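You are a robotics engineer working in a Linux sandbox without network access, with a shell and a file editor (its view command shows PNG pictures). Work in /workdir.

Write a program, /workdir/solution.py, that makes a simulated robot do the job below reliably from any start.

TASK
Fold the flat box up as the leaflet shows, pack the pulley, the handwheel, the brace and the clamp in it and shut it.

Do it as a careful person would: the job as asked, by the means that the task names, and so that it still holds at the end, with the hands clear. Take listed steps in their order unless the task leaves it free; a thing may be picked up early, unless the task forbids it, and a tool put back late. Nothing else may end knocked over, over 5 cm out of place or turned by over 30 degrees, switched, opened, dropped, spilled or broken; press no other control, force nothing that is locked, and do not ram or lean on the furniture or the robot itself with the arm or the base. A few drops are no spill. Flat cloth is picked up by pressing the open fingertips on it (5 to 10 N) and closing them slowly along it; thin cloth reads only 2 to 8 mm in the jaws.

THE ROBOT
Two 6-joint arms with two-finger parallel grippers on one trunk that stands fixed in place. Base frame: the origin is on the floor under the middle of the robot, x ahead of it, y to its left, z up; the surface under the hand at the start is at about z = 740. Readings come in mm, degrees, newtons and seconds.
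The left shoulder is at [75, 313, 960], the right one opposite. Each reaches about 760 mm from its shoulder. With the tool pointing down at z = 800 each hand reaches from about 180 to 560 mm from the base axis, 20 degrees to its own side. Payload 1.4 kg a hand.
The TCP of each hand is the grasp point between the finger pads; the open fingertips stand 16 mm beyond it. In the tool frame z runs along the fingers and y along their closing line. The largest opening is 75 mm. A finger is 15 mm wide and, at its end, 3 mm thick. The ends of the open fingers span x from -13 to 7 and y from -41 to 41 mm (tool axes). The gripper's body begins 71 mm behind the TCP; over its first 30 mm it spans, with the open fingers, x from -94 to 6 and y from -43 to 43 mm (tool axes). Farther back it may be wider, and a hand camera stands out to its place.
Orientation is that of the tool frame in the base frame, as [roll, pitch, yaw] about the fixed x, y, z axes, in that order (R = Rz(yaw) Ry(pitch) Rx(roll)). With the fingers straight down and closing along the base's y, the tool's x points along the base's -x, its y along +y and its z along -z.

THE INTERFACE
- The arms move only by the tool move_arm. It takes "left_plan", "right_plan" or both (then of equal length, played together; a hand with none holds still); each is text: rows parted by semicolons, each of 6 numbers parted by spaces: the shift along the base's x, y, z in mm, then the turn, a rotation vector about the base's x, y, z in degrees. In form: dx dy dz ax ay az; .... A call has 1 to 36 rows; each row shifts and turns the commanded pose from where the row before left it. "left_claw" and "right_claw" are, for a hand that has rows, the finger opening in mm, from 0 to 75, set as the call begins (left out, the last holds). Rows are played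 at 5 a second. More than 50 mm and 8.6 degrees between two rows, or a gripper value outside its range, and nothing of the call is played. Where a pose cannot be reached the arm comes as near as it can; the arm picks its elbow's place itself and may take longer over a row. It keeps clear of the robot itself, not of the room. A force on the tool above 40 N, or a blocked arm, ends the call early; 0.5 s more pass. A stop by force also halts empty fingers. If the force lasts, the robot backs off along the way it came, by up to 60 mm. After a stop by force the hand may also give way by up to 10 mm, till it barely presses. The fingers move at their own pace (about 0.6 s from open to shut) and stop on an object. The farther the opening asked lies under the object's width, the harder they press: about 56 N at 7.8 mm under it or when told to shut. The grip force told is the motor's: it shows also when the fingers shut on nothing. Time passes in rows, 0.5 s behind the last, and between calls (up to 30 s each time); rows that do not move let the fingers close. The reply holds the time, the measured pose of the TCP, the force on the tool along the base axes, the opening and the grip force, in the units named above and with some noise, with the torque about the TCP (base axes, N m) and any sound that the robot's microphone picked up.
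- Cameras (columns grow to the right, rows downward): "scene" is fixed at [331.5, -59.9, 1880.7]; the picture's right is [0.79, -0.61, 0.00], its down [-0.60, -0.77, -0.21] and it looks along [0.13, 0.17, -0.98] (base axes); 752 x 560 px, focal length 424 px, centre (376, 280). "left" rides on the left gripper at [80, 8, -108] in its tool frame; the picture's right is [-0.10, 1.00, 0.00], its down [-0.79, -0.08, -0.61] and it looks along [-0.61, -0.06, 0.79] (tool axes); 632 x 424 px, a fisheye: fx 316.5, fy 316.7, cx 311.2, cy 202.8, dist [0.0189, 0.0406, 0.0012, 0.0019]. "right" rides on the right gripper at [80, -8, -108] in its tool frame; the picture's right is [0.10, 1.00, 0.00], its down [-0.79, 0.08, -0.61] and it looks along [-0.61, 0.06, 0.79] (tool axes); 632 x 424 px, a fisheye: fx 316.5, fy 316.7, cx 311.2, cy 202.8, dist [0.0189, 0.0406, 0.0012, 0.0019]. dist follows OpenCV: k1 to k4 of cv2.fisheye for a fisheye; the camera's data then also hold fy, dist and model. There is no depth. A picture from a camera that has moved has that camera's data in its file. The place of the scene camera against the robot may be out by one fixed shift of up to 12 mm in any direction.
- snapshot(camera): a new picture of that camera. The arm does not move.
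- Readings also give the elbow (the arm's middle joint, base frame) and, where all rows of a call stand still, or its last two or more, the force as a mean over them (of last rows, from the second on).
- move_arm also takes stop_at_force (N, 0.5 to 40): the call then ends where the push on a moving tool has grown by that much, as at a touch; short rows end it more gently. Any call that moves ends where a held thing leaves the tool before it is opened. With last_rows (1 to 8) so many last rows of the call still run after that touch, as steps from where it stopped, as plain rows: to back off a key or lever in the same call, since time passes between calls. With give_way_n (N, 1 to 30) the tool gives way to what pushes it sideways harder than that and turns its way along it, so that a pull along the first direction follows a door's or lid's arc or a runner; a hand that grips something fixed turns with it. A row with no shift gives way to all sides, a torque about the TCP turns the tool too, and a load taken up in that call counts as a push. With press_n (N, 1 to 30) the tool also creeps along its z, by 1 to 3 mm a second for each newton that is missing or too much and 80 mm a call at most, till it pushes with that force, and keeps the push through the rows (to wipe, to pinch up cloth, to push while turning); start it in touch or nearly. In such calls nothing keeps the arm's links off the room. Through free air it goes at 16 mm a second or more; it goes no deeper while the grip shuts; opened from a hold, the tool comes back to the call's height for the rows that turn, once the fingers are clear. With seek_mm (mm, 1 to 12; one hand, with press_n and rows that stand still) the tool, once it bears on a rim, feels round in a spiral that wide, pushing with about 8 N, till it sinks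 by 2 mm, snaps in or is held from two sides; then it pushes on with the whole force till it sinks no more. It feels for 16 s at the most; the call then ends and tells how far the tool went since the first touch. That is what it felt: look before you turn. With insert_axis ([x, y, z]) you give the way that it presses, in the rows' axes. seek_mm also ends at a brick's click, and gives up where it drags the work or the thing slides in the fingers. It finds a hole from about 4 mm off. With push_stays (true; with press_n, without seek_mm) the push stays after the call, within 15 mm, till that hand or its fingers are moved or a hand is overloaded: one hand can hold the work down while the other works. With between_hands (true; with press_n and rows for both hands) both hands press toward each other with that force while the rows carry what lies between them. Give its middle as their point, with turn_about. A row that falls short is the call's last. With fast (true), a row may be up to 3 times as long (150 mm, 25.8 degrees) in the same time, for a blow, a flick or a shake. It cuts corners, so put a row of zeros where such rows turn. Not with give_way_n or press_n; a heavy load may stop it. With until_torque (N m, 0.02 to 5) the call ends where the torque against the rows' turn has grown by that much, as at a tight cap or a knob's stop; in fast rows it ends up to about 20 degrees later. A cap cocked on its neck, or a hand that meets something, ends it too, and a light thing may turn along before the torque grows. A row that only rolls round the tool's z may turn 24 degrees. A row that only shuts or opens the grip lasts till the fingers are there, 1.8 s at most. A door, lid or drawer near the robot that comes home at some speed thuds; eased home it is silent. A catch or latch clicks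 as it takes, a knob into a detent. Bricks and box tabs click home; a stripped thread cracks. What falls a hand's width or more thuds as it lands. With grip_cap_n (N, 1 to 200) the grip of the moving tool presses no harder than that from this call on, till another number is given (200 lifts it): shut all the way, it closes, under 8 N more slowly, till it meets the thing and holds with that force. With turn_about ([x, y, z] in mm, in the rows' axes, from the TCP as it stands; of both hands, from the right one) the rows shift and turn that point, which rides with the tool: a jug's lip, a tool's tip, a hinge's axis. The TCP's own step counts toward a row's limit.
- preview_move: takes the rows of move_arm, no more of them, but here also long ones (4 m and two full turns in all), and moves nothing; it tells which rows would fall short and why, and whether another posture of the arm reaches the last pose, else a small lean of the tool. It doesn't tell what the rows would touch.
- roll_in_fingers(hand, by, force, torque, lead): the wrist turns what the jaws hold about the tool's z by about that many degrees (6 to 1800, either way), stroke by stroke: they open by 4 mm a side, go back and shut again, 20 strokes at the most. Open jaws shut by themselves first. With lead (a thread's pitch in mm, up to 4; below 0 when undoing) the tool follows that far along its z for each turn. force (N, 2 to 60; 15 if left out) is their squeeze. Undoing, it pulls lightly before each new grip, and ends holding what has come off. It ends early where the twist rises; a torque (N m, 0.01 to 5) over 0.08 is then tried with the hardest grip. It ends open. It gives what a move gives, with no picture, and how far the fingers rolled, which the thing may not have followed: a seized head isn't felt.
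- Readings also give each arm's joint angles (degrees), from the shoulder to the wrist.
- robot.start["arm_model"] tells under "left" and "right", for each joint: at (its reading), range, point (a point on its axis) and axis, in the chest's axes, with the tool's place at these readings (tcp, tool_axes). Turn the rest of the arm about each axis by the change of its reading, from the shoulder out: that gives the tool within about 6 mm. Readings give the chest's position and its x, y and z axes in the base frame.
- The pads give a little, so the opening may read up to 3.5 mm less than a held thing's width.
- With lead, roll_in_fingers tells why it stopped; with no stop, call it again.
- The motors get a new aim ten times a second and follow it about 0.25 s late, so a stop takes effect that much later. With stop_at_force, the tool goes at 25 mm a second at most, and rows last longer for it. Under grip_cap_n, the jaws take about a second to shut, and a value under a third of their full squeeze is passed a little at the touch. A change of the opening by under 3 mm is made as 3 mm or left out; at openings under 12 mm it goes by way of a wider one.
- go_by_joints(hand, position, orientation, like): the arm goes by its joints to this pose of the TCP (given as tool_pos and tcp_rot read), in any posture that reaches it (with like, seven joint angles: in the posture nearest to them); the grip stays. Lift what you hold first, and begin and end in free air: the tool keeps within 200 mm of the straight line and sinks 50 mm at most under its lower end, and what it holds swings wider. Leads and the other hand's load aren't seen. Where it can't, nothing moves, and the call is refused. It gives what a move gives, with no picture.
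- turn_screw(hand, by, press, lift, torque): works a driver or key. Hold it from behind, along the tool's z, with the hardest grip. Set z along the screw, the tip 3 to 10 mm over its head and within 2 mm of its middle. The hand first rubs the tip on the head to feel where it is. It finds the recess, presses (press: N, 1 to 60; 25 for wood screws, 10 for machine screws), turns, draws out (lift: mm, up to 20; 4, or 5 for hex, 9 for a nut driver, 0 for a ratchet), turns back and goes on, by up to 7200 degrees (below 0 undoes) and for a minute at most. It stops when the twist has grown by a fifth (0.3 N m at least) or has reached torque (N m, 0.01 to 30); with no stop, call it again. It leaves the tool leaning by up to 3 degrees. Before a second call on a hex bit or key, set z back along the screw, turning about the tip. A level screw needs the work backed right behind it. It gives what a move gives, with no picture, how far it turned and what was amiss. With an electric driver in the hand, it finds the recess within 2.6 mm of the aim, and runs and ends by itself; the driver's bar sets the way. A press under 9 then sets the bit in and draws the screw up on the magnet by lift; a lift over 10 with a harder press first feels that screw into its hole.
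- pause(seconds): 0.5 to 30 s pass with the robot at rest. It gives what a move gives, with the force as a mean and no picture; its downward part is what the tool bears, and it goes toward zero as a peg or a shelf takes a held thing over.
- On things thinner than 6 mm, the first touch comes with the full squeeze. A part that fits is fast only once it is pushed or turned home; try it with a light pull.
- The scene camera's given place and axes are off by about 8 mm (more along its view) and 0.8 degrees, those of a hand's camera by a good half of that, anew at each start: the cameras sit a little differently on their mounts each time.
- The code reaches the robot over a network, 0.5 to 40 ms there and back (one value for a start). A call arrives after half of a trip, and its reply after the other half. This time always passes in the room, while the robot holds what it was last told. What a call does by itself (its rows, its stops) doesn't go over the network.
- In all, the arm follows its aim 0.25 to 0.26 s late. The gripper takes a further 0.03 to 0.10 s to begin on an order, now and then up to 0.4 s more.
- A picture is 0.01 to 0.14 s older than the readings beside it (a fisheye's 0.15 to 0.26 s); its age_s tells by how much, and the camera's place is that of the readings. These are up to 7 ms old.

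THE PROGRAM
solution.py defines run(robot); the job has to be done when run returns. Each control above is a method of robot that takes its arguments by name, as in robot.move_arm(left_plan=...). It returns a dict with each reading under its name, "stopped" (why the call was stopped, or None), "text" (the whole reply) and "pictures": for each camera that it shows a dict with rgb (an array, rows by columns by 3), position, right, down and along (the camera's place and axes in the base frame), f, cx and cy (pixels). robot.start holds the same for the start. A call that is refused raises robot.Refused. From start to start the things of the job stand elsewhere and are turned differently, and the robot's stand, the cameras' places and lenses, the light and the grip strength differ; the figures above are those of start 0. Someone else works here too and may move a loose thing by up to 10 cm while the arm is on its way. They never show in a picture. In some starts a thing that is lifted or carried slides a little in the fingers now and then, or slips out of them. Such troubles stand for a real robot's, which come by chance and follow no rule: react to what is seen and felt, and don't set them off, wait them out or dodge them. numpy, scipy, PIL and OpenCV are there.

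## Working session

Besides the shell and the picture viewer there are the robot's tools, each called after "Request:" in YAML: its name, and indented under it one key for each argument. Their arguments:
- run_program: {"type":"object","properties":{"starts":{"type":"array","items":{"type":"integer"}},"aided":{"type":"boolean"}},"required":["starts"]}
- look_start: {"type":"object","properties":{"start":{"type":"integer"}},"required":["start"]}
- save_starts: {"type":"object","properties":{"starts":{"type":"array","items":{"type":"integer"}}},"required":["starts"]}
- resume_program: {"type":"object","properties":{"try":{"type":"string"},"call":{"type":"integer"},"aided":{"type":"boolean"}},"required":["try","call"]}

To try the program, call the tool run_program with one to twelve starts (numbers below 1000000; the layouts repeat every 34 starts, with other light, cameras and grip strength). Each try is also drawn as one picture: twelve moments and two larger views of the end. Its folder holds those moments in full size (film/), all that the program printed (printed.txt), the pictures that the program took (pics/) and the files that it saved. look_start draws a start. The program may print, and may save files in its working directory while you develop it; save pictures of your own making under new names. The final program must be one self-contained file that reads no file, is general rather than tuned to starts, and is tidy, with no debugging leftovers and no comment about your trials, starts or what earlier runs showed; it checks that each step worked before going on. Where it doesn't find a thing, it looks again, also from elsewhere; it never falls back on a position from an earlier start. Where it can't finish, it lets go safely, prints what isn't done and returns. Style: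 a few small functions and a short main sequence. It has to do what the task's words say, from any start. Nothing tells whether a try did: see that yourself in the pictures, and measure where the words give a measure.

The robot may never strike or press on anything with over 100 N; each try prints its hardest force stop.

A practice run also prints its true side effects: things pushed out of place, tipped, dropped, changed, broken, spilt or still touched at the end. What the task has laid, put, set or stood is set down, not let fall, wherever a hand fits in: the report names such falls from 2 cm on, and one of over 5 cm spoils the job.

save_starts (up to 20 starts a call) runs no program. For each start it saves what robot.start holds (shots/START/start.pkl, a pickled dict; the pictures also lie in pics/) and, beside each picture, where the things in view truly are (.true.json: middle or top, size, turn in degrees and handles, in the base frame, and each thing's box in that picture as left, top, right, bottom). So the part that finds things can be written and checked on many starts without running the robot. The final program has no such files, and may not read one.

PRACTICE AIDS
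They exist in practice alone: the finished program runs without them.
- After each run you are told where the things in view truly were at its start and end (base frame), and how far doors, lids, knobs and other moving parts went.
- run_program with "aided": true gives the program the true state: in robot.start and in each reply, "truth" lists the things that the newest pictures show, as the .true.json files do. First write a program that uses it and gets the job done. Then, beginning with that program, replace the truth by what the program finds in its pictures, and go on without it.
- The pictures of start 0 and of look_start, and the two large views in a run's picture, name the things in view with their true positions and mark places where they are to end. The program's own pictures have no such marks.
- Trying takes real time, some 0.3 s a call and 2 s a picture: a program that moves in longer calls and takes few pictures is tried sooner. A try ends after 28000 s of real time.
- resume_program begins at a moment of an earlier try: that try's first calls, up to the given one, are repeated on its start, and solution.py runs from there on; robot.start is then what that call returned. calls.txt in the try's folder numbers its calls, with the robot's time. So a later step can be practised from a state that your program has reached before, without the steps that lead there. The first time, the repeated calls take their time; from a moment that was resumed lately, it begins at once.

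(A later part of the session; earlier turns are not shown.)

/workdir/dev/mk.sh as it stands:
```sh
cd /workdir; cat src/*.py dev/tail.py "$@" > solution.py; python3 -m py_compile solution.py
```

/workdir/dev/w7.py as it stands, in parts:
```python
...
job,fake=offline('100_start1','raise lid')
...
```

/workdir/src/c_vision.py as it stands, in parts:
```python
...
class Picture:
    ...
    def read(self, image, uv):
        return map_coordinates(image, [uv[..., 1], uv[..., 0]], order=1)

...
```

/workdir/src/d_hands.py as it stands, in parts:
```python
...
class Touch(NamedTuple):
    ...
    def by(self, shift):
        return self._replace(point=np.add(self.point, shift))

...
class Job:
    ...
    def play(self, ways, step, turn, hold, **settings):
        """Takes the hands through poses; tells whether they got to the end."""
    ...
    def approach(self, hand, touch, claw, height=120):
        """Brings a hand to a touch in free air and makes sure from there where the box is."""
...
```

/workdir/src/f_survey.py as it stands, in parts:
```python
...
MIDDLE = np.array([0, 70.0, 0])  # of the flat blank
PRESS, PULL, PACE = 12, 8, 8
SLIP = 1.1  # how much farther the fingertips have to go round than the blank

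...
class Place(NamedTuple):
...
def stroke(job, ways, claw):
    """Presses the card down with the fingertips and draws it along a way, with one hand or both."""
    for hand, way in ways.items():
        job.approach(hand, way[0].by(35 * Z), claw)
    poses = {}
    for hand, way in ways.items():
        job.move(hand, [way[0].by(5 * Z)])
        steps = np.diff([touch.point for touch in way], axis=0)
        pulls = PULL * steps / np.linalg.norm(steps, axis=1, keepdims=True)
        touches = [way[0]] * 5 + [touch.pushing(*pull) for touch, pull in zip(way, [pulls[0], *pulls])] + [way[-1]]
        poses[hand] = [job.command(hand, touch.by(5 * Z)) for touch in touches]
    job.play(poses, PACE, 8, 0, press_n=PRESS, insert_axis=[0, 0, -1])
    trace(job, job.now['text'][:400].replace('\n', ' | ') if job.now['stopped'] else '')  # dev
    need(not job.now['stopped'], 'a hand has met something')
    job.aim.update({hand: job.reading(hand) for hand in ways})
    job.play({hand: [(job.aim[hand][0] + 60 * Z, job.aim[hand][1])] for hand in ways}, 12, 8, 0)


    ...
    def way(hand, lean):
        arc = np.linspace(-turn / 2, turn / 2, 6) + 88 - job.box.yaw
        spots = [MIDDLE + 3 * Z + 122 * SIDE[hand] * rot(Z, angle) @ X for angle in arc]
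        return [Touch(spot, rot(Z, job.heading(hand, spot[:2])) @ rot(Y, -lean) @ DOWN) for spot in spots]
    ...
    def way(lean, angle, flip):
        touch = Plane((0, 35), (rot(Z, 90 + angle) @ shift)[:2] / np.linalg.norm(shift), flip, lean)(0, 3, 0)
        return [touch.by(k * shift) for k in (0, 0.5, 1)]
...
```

```bash
cd /workdir; cat src/g_crease.py src/h_walls.py
```

```text
# ---------------------------------------------------------------- the side walls

WALL = 48.2  # from a side's hinge to its edge


def pin(job, x, y, force, width=75):
    """Presses the card down with both left fingertips, as near to a spot as they reach; gives the touch."""
    def pressed(nearer, heading):
        R = rot(Z, heading) @ rot(X, 43) @ upright(90)
        return [Touch((x, y - nearer, 3.5), R, (0, -force / 7, -force)), Touch((x, y - nearer, 45) - 20 * R[:, 2], R)]
    touch, above = pressed(*job.choose('left', product(range(0, 121, 20), (0, 12, 24)), pressed))
    job.approach('left', above, width)
    job.move('left', [touch.pushing(0, 0, 0), touch])
    need(job.push('left')[2] < -0.4 * force, 'the hand does not hold the card down')
    return touch


def unpin(job, touch):
    job.move('left', [touch.pushing(0, 0, 0), Touch(touch.point - 40 * touch.R[:, 2] + 50 * Z, touch.R)], step=15)
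    job.home('left')


def bite(job, at, steepest):
    """Prises the edge of a flat panel up with one finger while the other holds the card down; tells whether it did."""
    def pinned(pitch, width):
        return at(inner, level, pitch, -width / 2, (-7, -18))

    def let_go():
        job.move('right', [at(inner, 3, 0, -33, (0, -6)), at(inner, 3, 0, -37.5), at(inner + 2, 22, -4, -37.5)], 75, step=8)
    gap, pitch = 3.5, -4
    for _ in range(4):
        outer, inner = WALL + gap, WALL + gap - 75
        job.move('right', [at(outer, 15, pitch, 37.5), at(outer, 4, pitch, 37.5), at(outer, 0, pitch, 37.5, (0, -2))]
                 + [at(inner, 5.5, pitch, -37.5, (0, -force), 15.5) for force in (9, 16)], step=6)
        before = at.tip(job, 'right', 37.5)[0]
        level = 5.5 - np.clip((23 + job.push('right')[2]) / 4, -4, 2.5)
        job.move('right', [at(inner, level, pitch, -width / 2, (-1, -16), width / 2 - 26) for width in np.linspace(75, 68, 9)],
                 55, cap=10)
        if job.grip('right') > 4:
            break
        stuck = before - at.tip(job, 'right', job.width('right') / 2)[0] < 8
        pitch, gap = (pitch + 1.2, gap - 1) if stuck else (pitch - 1, gap + 2)
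        let_go()
    else:
        return False
    inner, held = at.tip(job, 'right', -job.width('right') / 2)[0] + 1, 0
    for goal, squeeze in ((4, 7), (10, 10), (14, 6), (20, 9))[:4 if steepest > 14 else 3]:
        width = job.width('right')
        job.move('right', [pinned(pitch + (goal - pitch) * k, width - k) for k in (0.25, 0.5, 0.75, 1)], width - squeeze, cap=15)
        pitch, level = goal, level - np.clip((21 + job.push('right')[2]) / 5, -2, 2)
        held += job.grip('right') > 3
    let_go()
    return held >= 2


def on_panel(at, angle, outward, push):
    """The touch of the outer finger on the back of a panel that stands at this angle."""
    c, s = np.cos(np.radians(angle)), np.sin(np.radians(angle))
    pitch = np.interp(angle, [45, 90, 120], [-outward, -min(outward, 5), 0])
    force = push * np.interp(angle, [120, 170], [-1, -0.2]), push * np.interp(angle, [105, 170], [0, -1])
    if angle < 90:
        deep = min(np.interp(angle, [45, 90], [11, 0.31 * WALL]), WALL * s - 1)
        return at(WALL * c + 1.5 + deep * np.tan(np.radians(pitch)), 1.5 + WALL * s - deep, pitch, 30, force)
    return at(0.69 * WALL * c + 1.5 * s, 1.5 + 0.69 * WALL * s - 1.5 * c, pitch, 30, force)


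def felt_angle(job, at):
    """The angle of the panel that the outer finger pushes."""
    x, z = at.tip(job, 'right', job.width('right') / 2)
    if x > 0:
        return np.degrees(np.arccos(min((x - 1.5) / WALL, 1)))
    return np.degrees(np.arctan2(z - 1.5, x) - 3 / np.hypot(x, z))


def push_over(job, at, outward, angle, top=138):
    """Pushes a panel whose edge is off the table up and over to the top angle; gives the angle that it will keep."""
    push = 8
    beside = on_panel(at, angle, outward, 0)
    job.move('right', [at(WALL + 10, 20, -outward, 30), beside.by(7 * at.way), beside], 60, step=8)
    job.move('right', [on_panel(at, angle, outward, push)], step=5)
    for _ in range(12):
        goal = min(angle + 28, top)
        angles = np.linspace(angle, goal, 4)[1:]
        job.move('right', [on_panel(at, a, outward, push) for a in angles], step=4, turn=4, hold=1)
        angle = felt_angle(job, at)
        trace(job, 'push', round(goal), round(push, 1), 'felt', round(angle), 'g', job.grip('right'), job.robot.changes(), job.robot.place())  # dev
        if angle > top - 4 or job.grip('right') < 0.5:
            break
        push = np.clip(push + np.clip((goal - angle) / 9, -1.2, 2), 4.5, 14)
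    held = job.grip('right') > 0.5
    if held:
        job.wait(10)
    back = [on_panel(at, a, outward, 0) for a in np.linspace(angle, 0.5 * angle, 5)]
    job.move('right', back + [back[-1].by(60 * Z)], step=12)
    return 0.64 * (angle - 10) if held else 12


def measure_fold(job, name, hinge, way):
    """Looks at a panel from inside the box, which shows steep angles, and if it is low from above its hinge."""
    along = np.degrees(np.arctan2(way[1], way[0])) + np.array([90, -90])
    job.belief.loosen(PLACE, [3, 3, 2])
    for inside, claw in ((115, 0), (10, 75)):
        job.hover('right', job.view('right', hinge - inside * way, along), claw)
        job.look('right', {name: range(0, 125, 5)})
        if job.box.fold[name] > 65:
            return


def fold_side(job, name):
    """Folds a flat side so far over that it springs back to nearly upright."""
    way = np.array(PANELS[name][2])
    hinge = 96.5 * way + [0, 45]

    def reach(outward, steepest, lean, flip):
        at = Plane(hinge, way, flip, lean)
        return [at(WALL - 71, 3, steepest, -30, (-7, -18)), at(WALL, 25, -outward, 30, (-8, 0)), at(-25, 15, 0, 30)]
    options = product((12, 8, 4, 0), (20, 14), -way[0] * np.array([18, 10, 0, -10]), (1, -1))
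    outward, steepest, lean, flip = job.choose('right', options, reach, 4)
    at = Plane(hinge, way, flip, lean)
    for _ in range(4):
        angle = job.box.fold[name]
        if angle >= 76:
            return
        job.home('right')
        held = pin(job, -38 * way[0], -60, 22)
        job.approach('right', at(WALL + 10, 25 + angle / 2, -8, 37.5), 75)
        at.origin[2] += job.feel('right', at(WALL - 66, 4.2, 5, -37.5))
        trace(job, 'level', at.origin[2].round(1))  # dev
        job.move('right', [at(WALL + 10, 18, -4, 37.5)])
        if angle > 28 or all(bite(job, at, steepest) for _ in range(2)):
            job.belief.expect({name: push_over(job, at, outward, max(angle, 12))}, 8)
        unpin(job, held)
        measure_fold(job, name, hinge, way)
        trace(job, name, round(job.box.fold[name]), 'truly', job.robot.folds().get(name))  # dev
    need(job.box.fold[name] >= 70, f'the {name} does not stay up')


# ---------------------------------------------------------------- ears and the double front wall

FRONT = Plane((0, 0), (0, 1), -1, 0)  # the left hand's plane, its camera toward the robot


def bend(job, name, at, top, rest, early=0):
    """Takes a panel by its faces and swings it to the top angle, from which it springs back to the rest angle.

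    at(angle, back) is the right hand's touch on the panel, drawn back by so much.
    """
    angle = max(job.box.fold[name], 0)
    job.move('right', [at(angle)], step=14)
    job.move('right', [at(max(angle, early))], 0, hold=3)
    done = 1 < job.width('right') < 5
    if done:
        done = job.move('right', [at(a) for a in np.linspace(max(angle, early), top, 17)[1:]], hold=1)
        trace(job, name, 'top', job.robot.changes(), job.robot.place())  # dev
        job.wait(10)
        done, angle = done and 1 < job.width('right') < 5, rest
        job.move('right', [at(a) for a in np.linspace(top, rest, 8)[1:]])
    job.move('right', [at(angle), at(angle), at(angle, 56)], 30, step=15)
    need(done, f'the {name} has not followed the fingers')
    job.belief.expect({name: rest - 2}, 4)
    job.belief.loosen(PLACE, [3, 3, 1])


def fold_ear(job, name):
    """Swings an ear inward about its upright hinge while the left hand holds the blank down."""
    side, point, (_, half), _ = PANELS[name]
    end = np.sign(point[0])

    def swing(lean, early, heading):
        T = rot(-end * Y, job.box.fold[side] - 88)

        def at(angle, back=0):
            reach = [0.1 * end * back, 0, 29 + back] + 42 * half * rot(Z, end * half * angle) @ Y
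            return Touch([96.5 * end, 81 * half, 1.5] + T @ reach,
                         T @ rot(Z, end * half * max(angle, early)) @ rot(end * X, lean) @ upright(heading))
        return at
    options = sorted(product((0, 10, -10, 20, -20), (0, 15, 30), (90, -90)), key=lambda o: abs(o[0]) / 20 + o[1] / 30)
    lean, early, heading = job.choose('right', options, lambda *o: [swing(*o)(0, 52), *map(swing(*o), range(0, 153, 38))], 4)
    job.home('right')
    held = pin(job, *((-60 * end, -165) if half < 0 else (0, -100)), 12, 50)
    at = swing(lean, early, heading)
    job.approach('right', at(job.box.fold[name], 52), 60)
    bend(job, name, at, *((154, 94) if half > 0 else (146, 85)), early)
    unpin(job, held)
    job.belief.loosen(ANGLES[FOLDS.index(side)], 2)


# the planes in which each hand may take a wall by its faces: the near side wall, and the double front wall
HOLDS = {'right': [((96.5, 50), (1, 0), 1, lean) for lean in (-30, -20, -10, 0)],
         'left': [((x, -80.7), (0, -1), 1, lean) for lean, x in product((0, -12, -24, -34), (0, 25, 50))]}


def hold_wall(job, hand, goal=None):
    """Takes a wall by its faces, so that the hand could also bring the box to a goal; gives the touch."""
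    def held(*plane):
        touches = [Plane(*plane)(x, z, 0) for x, z in ((10, 80), (10, 18), (0, 18))]
        return touches + [job.riding(touch, goal) for touch in touches if goal is not None]
    above, beside, touch = held(*job.choose(hand, HOLDS[hand], held))[:3]
    job.approach(hand, above, 56)
    job.move(hand, [beside, touch], step=14)
    job.move(hand, [touch], 0, hold=3)
    need(abs(job.width(hand) - (3 if hand == 'right' else 10)) < (2 if hand == 'right' else 4), 'the wall is not in the fingers')
    return touch


def let_wall_go(job, hand, touch):
    job.move(hand, [touch])
    job.move(hand, [touch, touch, touch.by(70 * Z)], 40, step=14)


def carry(job, hand, goal):
    """Lifts the box a little by a wall and sets it down at a pose."""
    job.home(OTHER[hand])
    touch, here = hold_wall(job, hand, goal), job.belief.x[PLACE]
    miss = np.r_[(goal - here)[:2], wrap(goal[2] - here[2])]
    job.move(hand, [job.riding(touch.by(15 * Z), here + k * miss) for k in np.linspace(0, 1, 7)], step=12, turn=4, hold=1)
    job.belief.x[PLACE] += miss
    let_wall_go(job, hand, touch)
    job.home(hand)
    job.belief.loosen(PLACE, [5, 5, 3])
    job.look('scene')


def sweep_up(job, hand, wall, raised, under, top):
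    """Slips shut fingers under a flat panel while the other hand raises the box, and sweeps the panel up to an angle.

    under(angle, out) is the fingers' touch under the panel, so far out toward its edge.
    """
    holder, outside = OTHER[hand], under(0, 45)
    job.approach(hand, outside.by(60 * Z), 0)
    job.move(hand, [outside.by(20 * Z)], step=14, other=[raised])
    job.move(hand, [outside, under(0)], step=12)
    job.move(hand, [under(4), under(8)], other=[wall, wall.pushing(0, 0, -14)])
    trace(job, 'under', job.robot.changes(), job.robot.place())  # dev
    job.move(hand, [under(angle) for angle in np.linspace(8, top, 13)[1:]], step=14, hold=1)
    trace(job, 'sweep', job.robot.changes(), job.robot.place())  # dev
    job.wait(10)
    job.move(hand, [*(under(k * top) for k in (0.85, 0.7, 0.55, 0.4)), under(0.3 * top, 35)], step=14)
    let_wall_go(job, holder, wall)
    job.home(holder)
    job.belief.loosen(PLACE, [4, 4, 1.5])


def raise_front(job):
    """Sweeps the front panel upright, so that it stays half way up."""
    def under(angle, out=0):
        c, s = np.cos(np.radians(angle)), np.sin(np.radians(angle))
        return FRONT(-84 - (80 + out) * c, max((80 + out) * s - 3 * c, 0) + 8 * c * c, 55 - angle / 15, 0, (2 * s, 2 * s * c))
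    if job.box.fold['front'] < 35:
        wall = hold_wall(job, 'right')
        sweep_up(job, 'left', wall, wall.by(42 * Z), under, 95)
        job.hover('left', job.view('left', (0, -90), (0, 180, 30, 150)))
        job.belief.loosen(ANGLES[[FOLDS.index('rim'), FOLDS.index('inner')]], 3)
        job.look('left', {'front': range(0, 95, 5)})
        job.home('left')
    need(job.box.fold['front'] > 35, 'the front wall does not stay up')


def on_inner(wall, angle, along, pitch, width, push, inward=0):
    """The touch of the inner finger on the inner wall, along from the top of the front wall, at these angles of both."""
    wall, angle = np.radians([wall, angle])
    normal = np.array([np.sin(angle), np.cos(angle)])
    y, z = [-84 - 48.5 * np.cos(wall) - along * np.cos(angle), 3 + 48.5 * np.sin(wall) + along * np.sin(angle)] - 3 * normal
    return FRONT(y, z, pitch, width / 2, push * normal + [inward, 0])


ROLL = [[(65, 70, 36, 48, 30, 1)],
        [(70, 75, 36, 46, 46, 1)] * 2,
        [(72, 77, 36, 45, 62, 1)] * 2,
        [(90, 95, 42, 45, 62, 4), (90, 120, 41, 42, 62, 6), (88, 145, 39, 38, 62, 6)],
        [(82, 160, 38, 34, 62, 6), (78, 177, 37, 28, 52, 6)],
        [(78, 200, 36, 18, 42, 7, 2)],
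        [(80, 225, 35, 10, 33, 7, 5)]]


def seat_tabs(job, heard):
    """Squeezes the inner wall against the outer one, and strokes it down with less and less squeeze till its tabs click."""
    job.move('left', [FRONT(-52, 10, 0, 18)], 36, step=8)
    job.move('left', [FRONT(-60, 10, 0, 13), FRONT(-66, 12, -4, 10), FRONT(-76, 17, -8, 5)], 0, step=8, hold=3)
    if 6 < job.width('left') < 14:
        job.move('left', [FRONT(-76, 22, 0, 5)], 0, cap=14, hold=3)
        for squeeze, z in ((14, 18), (10, 15), (7, 12), (4, 9)):
            if job.clicks == heard:
                job.move('left', [FRONT(-76, z, 0, 5, (0, -squeeze))], 0, cap=squeeze, step=2, hold=3)
    job.move('left', [FRONT(-61, 12, 0, 20)], 40, hold=3)


def press_rim(job):
    """Presses on the top of the double wall with the back of a finger."""
    touch = FRONT(-38, 36, 48)
    job.hover('left', touch.by(45 * Z), 0, 80)
    job.move('left', [touch, touch.pushing(0, 0, -20)], step=8, hold=2)
    trace(job, 'rim', job.push('left'), job.clicks, job.robot.changes(), job.robot.place())  # dev
    job.move('left', [touch, touch.by(45 * Z)])


def roll_front(job):
    """Rolls the inner wall over the ears and down into the box, and presses it till its tabs click."""
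    wall, angle, heard = hold_wall(job, 'right'), job.box.fold['front'], job.clicks
    first = on_inner(angle, angle, 36, 50, 30, 0)
    job.approach('left', first.by([0, -45, 5]), 30)
    job.move('left', [first.by([0, -30, -6]), first])
    for stage in ROLL:
        job.move('left', [on_inner(*place) for place in stage], stage[-1][4], step=8)
        trace(job, 'roll', job.robot.changes(), job.robot.place())  # dev
    job.move('left', [FRONT(-66, 21, 3, 11, (2, -4))], 22, step=8)
    for _ in range(6):
        seat_tabs(job, heard)
        job.move('left', [FRONT(-61, 80, 0, 20)], step=20)
        press_rim(job)
        if job.clicks > heard:
            break
        job.move('left', [FRONT(-61, 80, 0, 20), FRONT(-61, 12, 0, 20)], 40, step=14)
    let_wall_go(job, 'right', wall)
    job.home('right')
    need(job.clicks > heard, 'the tabs of the front wall have not clicked')
    job.belief.expect({'front': 90, 'rim': 90, 'inner': 90, 'near front ear': 90, 'far front ear': 90, 'near side': 89, 'far side': 89}, 1.5)
    job.hover('left', job.view('left', (0, -60), (0, 180, 30, 150)))
    job.belief.loosen(PLACE, [4, 4, 1.5])
    job.look('left')
```

```bash
cd /workdir; cat src/i_lid.py src/j_pack.py src/k_main.py; cat dev/tail.py dev/all.py dev/g1.py dev/g3.py; cat dev/sum.py
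```

```text
# ---------------------------------------------------------------- back wall and lid

def lid_point(back, lid, along):
    """y and z of the point of the lid that lies along from its hinge, with back wall and lid at these angles."""
    a, b = np.radians([back, back + lid])
    return np.array([84 + 48 * np.cos(a) + along * np.cos(b), 1.5 + 48 * np.sin(a) + along * np.sin(b)])


def lid_plane(job, touches):
    """The plane in which the right hand best reaches some touches on the lid."""
    options = [((0, 0), (0, 1), flip, lean) for lean in (0, 10, -10, 20, -20) for flip in (-1, 1)]
    return Plane(*job.choose('right', options, lambda *option: touches(Plane(*option))))


def look_at_lid(job):
    """Looks at back wall and lid from the side."""
    job.belief.loosen(PLACE, [3, 3, 1])
    job.hover('right', job.view('right', (30, 110), (180, 210, 150, 240), 240), 75)
    job.look('right', {'back': range(0, 95, 5), 'lid': range(-5, 100, 5)})


def raise_lid(job):
    """Sweeps the lid up with the back wall, so far that both stay well off the table."""
    def sweep(at):
        def under(angle, out=0):
            y, z = lid_point(min(0.84 * angle, 90), max(0.16 * angle, angle - 90), 173 + out)
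            return at(y, z + max(7 - angle, 0), -52)
        return under
    if job.box.fold['back'] < 30:
        at = lid_plane(job, lambda at: [sweep(at)(0, 45), *map(sweep(at), (0, 50, 120))])
        job.home('right')
        wall, tip = hold_wall(job, 'left'), rot(X, 10)
        sweep_up(job, 'right', wall, Touch(wall.point + [0, -3, 2], tip @ wall.R), sweep(at), 120)
        job.belief.expect({'back': 42, 'lid': 10}, 6)
        look_at_lid(job)
    need(job.box.fold['back'] > 30, 'the back wall does not stay up')


def astride(job, name, folds, point, way, camera):
    """The touch with a panel between the fingers at these folds; point and the tool's axes are given on the flat blank."""
    origin, R = Box([0, 0, 0, *{**job.box.fold, **folds}.values()]).frames[name]
    return Touch(origin + R @ point - TABLE * Z, R @ np.c_[camera, np.cross(way, camera), way])


def bend_on_lid(job, name, swing, options, top, rest):
    """Bends a panel of the raised lid, in the best of some ways, while the left hand holds the box."""
    job.home('right')
    wall = hold_wall(job, 'left')
    look_at_lid(job)
    at = swing(*job.choose('right', options, lambda *o: [swing(*o)(0, 52), swing(*o)(rest, 35), *map(swing(*o), np.linspace(0, top, 6))]))
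    job.hover('right', at(job.box.fold[name], 52), 60)
    bend(job, name, at, top, rest)
    let_wall_go(job, 'left', wall)


def fold_wing(job, name):
    """Swings a wing inward, taken from the lid's upper end; where the arm needs it, the lid is raised meanwhile."""
    end = np.sign(PANELS[name][1][0])

    def swing(tilt, rise):
        def at(angle, back=0):
            folds = {name: angle, 'back': job.box.fold['back'] + rise * min(angle / 93, 1)}
            return astride(job, name, folds, [119.5 * end, 253 + back, 0], -R @ Y, -end * R @ X)
        R = rot(Z, -end * tilt)
        return at
    bend_on_lid(job, name, swing, product((30, 20, 45, 10, 0), (0, 20, 40)), 155, 93)


def fold_flap(job):
    """Bends the flap part way in, and lowers the lid a little for the last of it."""
    def swing(tilt, flip):
        def at(angle, back=0):
            folds = {'flap': angle, 'back': job.box.fold['back'] - max(angle - 58, 0) / 2.5}
            return astride(job, 'flap', folds, [0, 304 + back, 0], -R @ Y, flip * R @ X)
        R = rot(Z, tilt)
        return at
    bend_on_lid(job, 'flap', swing, product((0, 15, -15, 30, -30), (1, -1)), 100, 58)
    job.home('left')
    look_at_lid(job)
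    job.home('right')


def behind_lid(at, back, lid, along, pitch=50, force=(0, 0)):
    """The touch of the upper of the open fingers on the lid's outside."""
    slope = np.radians(back + lid)
    y, z = lid_point(back, lid, along) + 4 * np.array([np.sin(slope), -np.cos(slope)])
    return at(y, z - 1, -pitch, -37.5, force)


def bracing(at, push):
    """The touch with the lower finger high on the back wall, where the upper one keeps the lid two thirds down."""
    return at(87, 40, -37, 37.5, (-push, -1))


def on_corner(lid, flap, push=0):
    """The touch of the half open left fingers astride the lid's front edge, one tip on the lid and one on the flap."""
    c, s = np.cos(np.radians(90 + lid + flap)), np.sin(np.radians(90 + lid + flap))
    y, z = lid_point(90, lid, 158) + [25 * c + 1.5 * s, 25 * s - 1.5 * c]
    pitch = np.degrees(np.arcsin(25 / 32 * np.sin(np.radians(flap)))) + lid - 90
    return FRONT(y, z, max(pitch, 8), -16, (push, -1))


def on_lid(lid, pitch, push):
    """The touch of the farther of the half open left fingers on the lid."""
    y, z = lid_point(90, lid, 131)
    return FRONT(y, z + 1, pitch, 16, (0, -push))


def lower_lid(job):
    """Pushes the back wall upright and the lid well down while the left fingers stop the box; gives the right hand's plane."""
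    back, lid = job.box.fold['back'], job.box.fold['lid']
    stages = [(back, lid, 135, 50), (50, 5, 120, 50), (60, 10, 105, 50), (75, 12, 90, 50), (85, 15, 80, 50),
              (90, 22, 75, 50), (90, 35, 72, 46), (90, 48, 69, 41)]

    def way(at):
        return [behind_lid(at, max(a, back), max(b, lid), along, pitch) for a, b, along, pitch in stages] + [bracing(at, 0)]
    at = lid_plane(job, lambda at: [way(at)[0].by([0, 60, 10]), *way(at)[::2]])
    stop = FRONT(-86, 36, 50)
    job.approach('left', stop.by([0, -45, 40]), 0)
    job.move('left', [stop.by(-12 * Y), stop])
    job.hover('right', way(at)[0].by([0, 70, 0]), 75)
    job.move('right', way(at), step=8, hold=1)
    trace(job, 'low', job.robot.changes(), job.robot.place())  # dev
    job.move('left', [stop.by(-50 * Y)])
    job.belief.expect({'back': 88, 'lid': 58, 'near back ear': 90, 'far back ear': 90}, 4)
    job.belief.loosen(PLACE, [2, 5, 1.5])
    job.belief.loosen(ANGLES[FOLDS.index('flap')], 5)
    return at


def shut(job):
    """Lowers the lid, bends its flap inward with a left finger, tucks it in and presses the lid home."""
    at = lower_lid(job)
    job.hover('left', FRONT(-135, 135, 35), 32)
    job.look('left')
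    job.move('right', [bracing(at, 1)], hold=1)
    trace(job, 'brace', job.robot.changes(), job.robot.place())  # dev
    flap = job.box.fold['flap']
    job.move('left', [on_corner(50, flap).by([0, -35, 10]), *(on_corner(lid, flap) for lid in (50, 57, 64, 70))], step=8, hold=1)
    trace(job, 'take', job.robot.changes(), job.robot.place())  # dev
    for flap, push in ((78, 2), (100, 5), (120, 7)):
        job.move('left', [on_corner(70, flap, push)], step=5, hold=1, other=[bracing(at, push)])
        trace(job, 'die', job.robot.changes(), job.robot.place())  # dev
    job.move('left', [on_corner(75, 115, 7), on_corner(79.5, 108, 5)], step=4, hold=1)
    need(job.push('left')[2] > -12, 'the flap does not go in')
    trace(job, 'tuck', job.robot.changes(), job.robot.place())  # dev
    job.move('left', [on_lid(80, 25, 2), on_lid(80, 10, 2), on_lid(81, -5, 2)], step=6, hold=1)
    trace(job, 'out', job.robot.changes(), job.robot.place())  # dev
    job.move('left', [on_lid(91, -8, 6)], step=4, hold=1)
    trace(job, 'home', job.robot.changes(), job.robot.place())  # dev
    job.wait(10)
    job.move('right', [bracing(at, 0).by(shift) for shift in ([0, 8, 5], [0, 50, 70])], step=12)
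    job.move('left', [on_lid(88, -8, 0), on_lid(88, 0, 0).by([0, -30, 60])], step=8)
    job.belief.expect({'back': 88, 'lid': 92, 'flap': 88, 'near wing': 90, 'far wing': 90}, 3)
    job.home('left')
    look_at_lid(job)
    job.home('right')
    need(job.box.fold['back'] > 80 and job.box.fold['lid'] > 82, 'the lid does not stay shut')


# ---------------------------------------------------------------- packing

# a part seen from above, as a test on points x + iy around its middle
SHAPES = {
    'pulley': lambda z: abs(z) < 21,
    'handwheel': lambda z: abs(z) < 19.5 + 2.5 * np.cos(6 * np.angle(z)),
    'brace': lambda z: (np.maximum(abs(z.real), abs(z.imag)) < 20) & (z.real + z.imag < 7),
    'clamp': lambda z: (abs(z) < 13) | (abs(z.real) < 23) & (abs(z.imag) < 3.5),
    'on edge': lambda z: (abs(z.real) < 21) & (abs(z.imag) < 10),
}
# where a part may be taken: the point between the fingers, their closing direction, its tolerance, the width
GRIPS = {
    'pulley': [((0, 0, 0), angle, 7, 42) for angle in range(0, 180, 15)],
    'handwheel': [((0, 0, 0), angle, 12, 40) for angle in (30, 90, 150)],
    'brace': [((0, -15, 0), 0, 10, 40), ((-15, 0, 0), 90, 10, 40)],
    'clamp': [((0, 0, 0), 90, 30, 26), ((0, 0, 0), 0, 4, 46)],
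    'on edge': [((0, 0, 0), 90, 20, 18)],
}
BEDS = {'pulley': (-42, 29), 'handwheel': (42, 29), 'brace': (44, -25), 'clamp': (-42, -25)}


class Sighting(NamedTuple):
    score: float
    shape: str
    middle: tuple
    turn: float


def sighting(job, part):
    """What the left hand's camera shows of a part near where it was last seen."""
    pic, near, grid = job.picture('left'), job.parts[part], np.arange(-80, 81.0)
    z, colour = grid[:, None] + 1j * grid, coloured_like(pic, part)
    layers = [np.dstack([near[0] + z.real, near[1] + z.imag, np.full(z.shape, TABLE + h)]) for h in (5, 21)]
    seen = np.minimum(*(pic.read(colour, job.belief.project(pic, layer)) for layer in layers))

    def match(name, turn):
        shape = SHAPES[name](z[50:-50, 50:-50] * np.exp(-1j * np.radians(turn))).astype(np.float32)
        _, score, _, (j, i) = cv2.minMaxLoc(cv2.matchTemplate(seen, 2 * shape - 1, cv2.TM_CCORR))
        return Sighting(score / shape.sum() - 0.15 * (name != part), name, (near[0] + i - 50, near[1] + j - 50), turn)
    best = max(match(name, turn) for name in (part, 'on edge') for turn in range(0, 360, 3))
    trace(job, part, np.round(best.score, 2), best.shape, np.round(best.middle), best.turn, job.robot.T.get(part, {}).get('centre'))  # dev
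    if best.score < 0.3:
        return None
    job.parts[part] = best.middle
    return best


def find_part(job, part):
    """Looks at a part where it was last seen; if it is not there, seeks it from above and from other places."""
    for place in (None, 'scene', (300, 250), (300, 0), (420, 150), (420, -50)):
        if place:
            if place == 'scene':
                job.home('left')
            else:
                job.fly('left', (np.array([*place, 980.0]), upright(0)), 75, 220)
            spots = spots_of(job.belief, job.picture('scene' if place == 'scene' else 'left'), part)
            if not spots:
                continue
            job.parts[part] = min(spots, key=lambda spot: np.linalg.norm(spot - job.parts[part]))
        spot = job.spot(job.parts[part])[:2]
        job.hover('left', job.view('left', spot, job.heading('left', spot) + np.array([0, -30, 30])), 75)
        seen = sighting(job, part)
        if seen:
            return seen
    raise Failed(f'the {part} is not to be seen')


def plan_grip(job, part, seen):
    """The touches that take a part and set it level on its bed in the box, and its width between the fingers."""
    here, turn = job.spot(seen.middle), seen.turn - job.box.yaw
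    others = np.array([job.spot(place) for name, place in job.parts.items() if name != part])

    def touches(point, angle, width, tilt, heading):
        lies, laid, R = rot(Z, turn), rot(Z, heading - angle), upright(angle) @ rot(Y, -tilt)
        return [Touch(here + lies @ point + (8 + tilt / 12) * Z, lies @ R),
                Touch([*BEDS[part], 9 + tilt / 12] + laid @ point / 2, laid @ R)]
    options = []
    for (point, along, tolerance, width), off, flip in product(GRIPS[seen.shape], (0, 0.5, -0.5, 1, -1), (90, -90)):
        angle = along + off * tolerance + flip
        twist = abs(wrap(turn + angle - job.heading('left', here[:2])))
        fingers = [here + rot(Z, turn) @ (point + rot(Z, angle) @ Y * k * (width / 2 + 12)) for k in (1, -1)]
        crowded = sum(np.maximum(34 - np.linalg.norm(others - finger, axis=1), 0).sum() for finger in fingers)
        cost = 15 * abs(off) + twist / 5 + 100 / tolerance + 10 * crowded
        options += [(cost + 1.5 * tilt + heading / 2, (point, angle, width, tilt, heading))
                    for tilt, heading in product((0, 10, 20, 30, 40), (90, 110)) if twist < 115]
    best = job.choose('left', [option for _, option in sorted(options)],
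                      lambda *option: [touch.by(z * Z) for touch in touches(*option) for z in (0, 65)], 5)
    return *touches(*best), best[2]


def packed(job, part):
    x, y, _ = job.spot(job.parts[part])
    return abs(x) < 80 and -62 < y < 68


def pack(job, part):
    """Takes a part from wherever it lies and sets it down in the box."""
    seen = find_part(job, part)
    if packed(job, part):
        return
    for _ in range(4):
        before = seen.middle
        job.hover('left', plan_grip(job, part, seen)[0].by(55 * Z), 75, 75)
        seen = sighting(job, part)
        need(seen, f'the {part} has gone')
        if np.hypot(*np.subtract(seen.middle, before)) < 8:
            break
    take, lay, width = plan_grip(job, part, seen)
    job.move('left', [take.by(55 * Z), take.by(20 * Z), take], width + 22, step=12, hold=1)
    job.move('left', [take], 0, hold=3)
    if abs(job.width('left') - width) > 8:
        job.move('left', [take, take, take.by(55 * Z)], 75)
        raise Failed(f'the {part} is not in the fingers')
    job.move('left', [take.by(55 * Z)], step=12)
    job.hover('left', lay.by(60 * Z), height=80)
    need(job.width('left') > 10, f'the {part} has slipped out of the fingers')
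    job.parts[part] = job.box(*BEDS[part], 0)[:2]
    job.move('left', [lay.by(15 * Z), lay], hold=1)
    trace(job, 'laid', job.width('left'), job.push('left'), job.robot.T.get(part))  # dev
    job.move('left', [lay], job.width('left') + 12, hold=3)
    job.move('left', [lay.by(75 * Z)], step=15)
    job.move('left', [lay.by(75 * Z)], 75, hold=2)
    need(sighting(job, part) and packed(job, part), f'the {part} is not in the box')


# ---------------------------------------------------------------- the job

FIRST = Place(345, -200, 180, 60)
INSIDE = Place(410, -200, 180, 178)
EARS = Place(365, -220, 180, 100, tuple((x, -235) for x in (-40, 0, 40, 90)))
LEFT = Place(360, -80, 180, 100, ((-40, 440), (40, 440)))
TURNED = Place(455, -80, 131, 110, veer=0.125)
STEPS = [(None, survey), (None, pull_clear), (FIRST, calibrate_left),
         (FIRST, fold_side, 'far side'), (INSIDE, fold_side, 'near side'),
         *((EARS, fold_ear, f'{end} {half} ear') for half in ('front', 'back') for end in ('far', 'near')),
         (EARS, raise_front), (LEFT, roll_front), (LEFT, raise_lid),
         (TURNED, fold_wing, 'far wing'), (TURNED, fold_wing, 'near wing'), (LEFT, fold_flap), (LEFT, press_rim),
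         *((LEFT, pack, part) for part in PARTS), (LEFT, shut)]


def bring(job, place):
    """Brings the box to a place unless it is there."""
    if place not in job.places:
        job.places[place] = free_pose(job, place)
    for _ in range(4):
        miss = job.places[place] - job.belief.x[PLACE]
        if abs(miss[0]) < 14 and abs(miss[1]) < 30 and abs(wrap(miss[2])) < 8:
            return
        if job.box.fold['near side'] > 65:
            carry(job, 'left' if job.box.fold['inner'] > 80 else 'right', job.places[place])
        else:
            slide(job, job.places[place])
    raise Failed('the box does not get to its place')


def withdraw(job):
    """Lets go of what the hands hold or press, and takes them clear of the box."""
    for hand in ('right', 'left'):
        p, R = job.reading(hand)
        if p[2] < TABLE + 150:
            grip = {hand + '_claw': min(job.width(hand) + 20, 75), 'grip_cap_n': 200}
            job.play({hand: [(p, R)] * 3 + [(p - 45 * R[:, 2] + 25 * Z, R)]}, 12, 8, 0, **grip)
    for hand in SIDE:
        with suppress(Failed):
            job.home(hand, 240)
    for hand in SIDE:
        job.home(hand, 240)


def attempt(job, place, step, *what):
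    """Does a step; after a mishap it clears the hands, finds the box anew and tries again."""
    trouble = None
    for _ in range(5):
        try:
            if trouble:
                withdraw(job)
                find_box(job)
            if place:
                bring(job, place)
            return step(job, *what)
        except (Failed, job.robot.Refused) as mishap:
            trouble = mishap
            print(f'{title(step, *what)}: {trouble}')
            trace(job, 'MISHAP', title(step, *what), trouble, job.robot.changes(), job.robot.place())  # dev
    raise Failed(trouble)


def title(step, *what):
    return ' '.join([step.__name__.replace('_', ' '), *what])


def run(robot):
    job, todo = Job(robot), list(STEPS)
    try:
        while todo:
            attempt(job, *todo[0])
            todo.pop(0)
    except Failed:
        print('Not done:', ', '.join(title(*step[1:]) for step in todo))
    try:
        withdraw(job)
    except (Failed, robot.Refused) as trouble:
        print('The hands are not clear:', trouble)


# ================= development harness
import pickle, time
np.set_printoptions(precision=1, suppress=True, linewidth=200)
_LOG = open('log.txt', 'w'); _V = open('moves.txt', 'w')
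TRUE = {'front': 'front wall', 'rim': 'wall top', 'inner': 'inner wall', 'back': 'back wall', 'lid': 'lid', 'flap': 'lid flap', 'near side': 'right side', 'far side': 'left side',
        'near wing': 'right lid wing', 'far wing': 'left lid wing', 'near front ear': 'right front ear', 'far front ear': 'left front ear', 'near back ear': 'right back ear', 'far back ear': 'left back ear'}
class Spy:
    def __init__(s, robot): s.r = robot; s.start = robot.start; s.n = 0; s.T = {}; s.shown = {}; s.log = []; s.take(robot.start); s.Refused = robot.Refused
    def take(s, rep):
        new = {t['name']: t for t in rep.get('truth', [])}; s.T.update(new); s.t = rep.get('time_s', getattr(s, 't', 0))
        if 'flat box' in new: s.new = new
    def __getattr__(s, name):
        if name.startswith('_') or name == 'new': raise AttributeError(name)
        def call(**k):
            rep = getattr(s.r, name)(**k); s.n += 1; s.take(rep); return rep
        return call
    def folds(s): return {k: s.T['flat box ' + v]['now'] for k, v in TRUE.items() if 'flat box ' + v in s.T}
    def place(s):
        if not hasattr(s, 'new'): return np.zeros(3)
        b = s.new['flat box']; c = complex(*b['centre'][:2]); M = {'right side': 96.5, 'left side': -96.5, 'front wall': -84j, 'back wall': 84j}
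        P = np.array([(v, complex(*s.new['flat box ' + n]['pivot'][:2])) for n, v in M.items() if 'flat box ' + n in s.new] + [(0, c)])
        if len(P) < 4: return np.array([c.real, c.imag, b['yaw']])
        m = P.mean(0); e = np.sum((P[:, 1] - m[1]) * np.conj(P[:, 0] - m[0])); e /= abs(e); c = m[1] - e * m[0]
        return np.array([c.real, c.imag, np.degrees(np.angle(e))])
    def changes(s):
        ch = {k: round(v) for k, v in s.folds().items() if abs(v - s.shown.get(k, 0)) > 1.5}; s.shown.update(ch); return ch or ''
def trace(job, *a):
    for f in (_LOG, _V): print(job.robot.n, *a, file=f, flush=True)
def trace_move(job, ways):
    import sys
    f = sys._getframe(2)
    while f.f_code.co_name in ('move', 'fly', 'hover', 'home', 'play', 'approach'): f = f.f_back
    extra = [l.strip()[:110] for l in job.now['text'].split('\n') if 'reach' in l or 'heard' in l]; ch = job.robot.changes()
    for h in ways:
        q, qa = ik(h, *job.reading(h))[0], ik(h, *job.aim[h])[0]
        job.robot.log.append((job.robot.n, f.f_code.co_name, h, q, qa, job.now[h + '_contact_force'], job.tip(h)))
        print(job.robot.n, f.f_code.co_name, h[0], job.tip(h).round().astype(int), 'F', job.push(h).round().astype(int), 'w', job.width(h), 'g', round(job.grip(h)), (job.now['stopped'] or '')[:70], extra or '', ch, file=_V, flush=True)
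    if job.now['stopped'] or any('reach' in e for e in extra): print(job.robot.n, f.f_code.co_name, 'STOP', (job.now['stopped'] or '')[:70], extra or '', file=_LOG, flush=True)
def trace_look(job, what):
    e = job.belief.x[:3] - job.robot.place(); e[2] = wrap(e[2]); F = job.robot.folds()
    print(job.robot.n, 'look', what, job.belief.x[:3], 'err', e, {k: (round(v), round(F[k])) for k, v in job.box.fold.items() if k in F and abs(v - F[k]) > 3} or '', file=_V, flush=True)
def checkpoint(job, name):
    spy = job.robot
    pickle.dump(({**{k: v for k, v in job.__dict__.items() if k not in ('robot', 'now', 'belief')}, 'places': {tuple(k): v for k, v in job.places.items()}}, {k: v for k, v in job.now.items() if k != 'pictures'}, {k: v for k, v in job.belief.__dict__.items() if k != 'made'}, spy.n, spy.T, spy.shown), open('cp_%s.pkl' % name.replace(' ', '_'), 'wb'))
    pickle.dump(spy.log, open('log.pkl', 'wb'))
    trace(job, '== %s t=%.0f' % (name, spy.t), spy.place(), {k: round(v) for k, v in spy.folds().items() if abs(v) > 3})
def begin(robot, run=None, name=None):
    spy = Spy(robot)
    if run is None: return Job(spy)
    job = Job.__new__(Job); d, now, b, spy.n, T, spy.shown = pickle.load(open('/workdir/runs/%s/cp_%s.pkl' % (run, name.replace(' ', '_')), 'rb'))
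    job.__dict__.update(d); job.robot, job.now, job.belief = spy, now, Belief(); job.belief.__dict__.update(b); spy.T = {**T, **spy.T}
    return job
def trace_choice(job, hand, best):
    import sys
    name = sys._getframe(2).f_code.co_name
    if name not in ('view', 'drag') or best[0] < 5: print(job.robot.n, 'choose', name, hand[0], [v if isinstance(v, str) else np.round(v).astype(int).tolist() for v in best[1]], round(best[0]), file=_V, flush=True)
def guarded(job, *steps):
    try:
        for name, step in steps: step(); checkpoint(job, name)
    except Failed as e: trace(job, 'FAILED', e); checkpoint(job, 'failed')
def go(job, after=None, until=None):
    names = [title(*s[1:]) for s in STEPS]; todo = STEPS[names.index(after) + 1 if after else 0:names.index(until) + 1 if until else None]
    job.__dict__.setdefault('places', {})
    try:
        for s in todo: attempt(job, *s); checkpoint(job, title(*s[1:]))
        trace(job, 'ALL DONE')
    except Failed as e: trace(job, 'FAILED', e); checkpoint(job, 'failed')
    except Exception:
        import traceback; trace(job, 'CRASH', traceback.format_exc())
    try: withdraw(job)
    except Failed as e: trace(job, 'HANDS NOT CLEAR', e)
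def run(robot):
    go(begin(robot))
def run(robot):
    go(begin(robot), until='calibrate left')
def run(robot):
    global PRESS, PULL, PACE
    job = begin(robot, '102_start0', 'pull clear')
    def mid():
        p = job.robot.place(); return p[:2] + (rot(Z, p[2]) @ MIDDLE)[:2], p[2]
    for v in ((12, 8, 8), (12, 4, 8), (6, 3, 8), (18, 10, 8), (12, 0, 8)):
        PRESS, PULL, PACE = v
        for turn in (45, -45, 12):
            try:
                off = np.array([340, -240]) - job.box(*MIDDLE)[:2]
                if np.abs(off).max() > 22:
                    m0, y0 = mid(); drag(job, off); m1, y1 = mid(); trace(job, 'RES drag', v, off, m1 - m0, round(wrap(y1 - y0)))
                m0, y0 = mid(); spin(job, turn); m1, y1 = mid()
                trace(job, 'RES', v, turn, round(wrap(y1 - y0)), m1 - m0)
            except Failed as e:
                trace(job, 'RES', v, turn, e); withdraw(job); find_box(job)
import sys, glob, re, ast
# summary of runs: python3 dev/sum.py 094 [more]
for pat in sys.argv[1:]:
  for d in sorted(glob.glob('/workdir/runs/%s*' % pat)):
    try: L = open(d + '/log.txt').read().split('\n')
    except Exception: print(d, 'no log'); continue
    last = [l for l in L if '==' in l][-1:] or ['']
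    t = re.search(r't=(\d+)', last[0]); F = re.search(r'\{.*\}', last[0])
    F = ' '.join('%s=%d' % (''.join(w[0] for w in k.split()) if ' ' in k else k, v) for k, v in ast.literal_eval(F[0]).items()) if F else ''
    print(d.split('/')[-1], 'DONE' if any('ALL DONE' in l for l in L) else 'NOT DONE', t and t[1], F)
    for i, l in enumerate(L):
        if re.search('MISHAP|FAILED|STOP', l): print('    ', l[:170])
        if 'CRASH' in l: print('\n'.join(L[i:][-5:]))
```

```bash
cd /workdir; python3 - <<'E'
import re
p='src/f_survey.py'; s=open(p).read()
s=s.replace("PRESS, PULL, PACE = 12, 8, 8\n","PRESS, PULL = 18, 10  # the fingertips' push onto the card, and along it\n")
s=s.replace("""        job.approach(hand, way[0].by(35 * Z), claw)
    poses = {}""","""        (job.approach if hand == 'right' else job.hover)(hand, way[0].by(35 * Z), claw)
    poses = {}""")
s=s.replace("job.play(poses, PACE, 8, 0,","job.play(poses, 8, 8, 0,")
open(p,'w').write(s)
E
sh dev/mk.sh dev/all.py; python3 -c "import solution"
```

```text
(no output)
```

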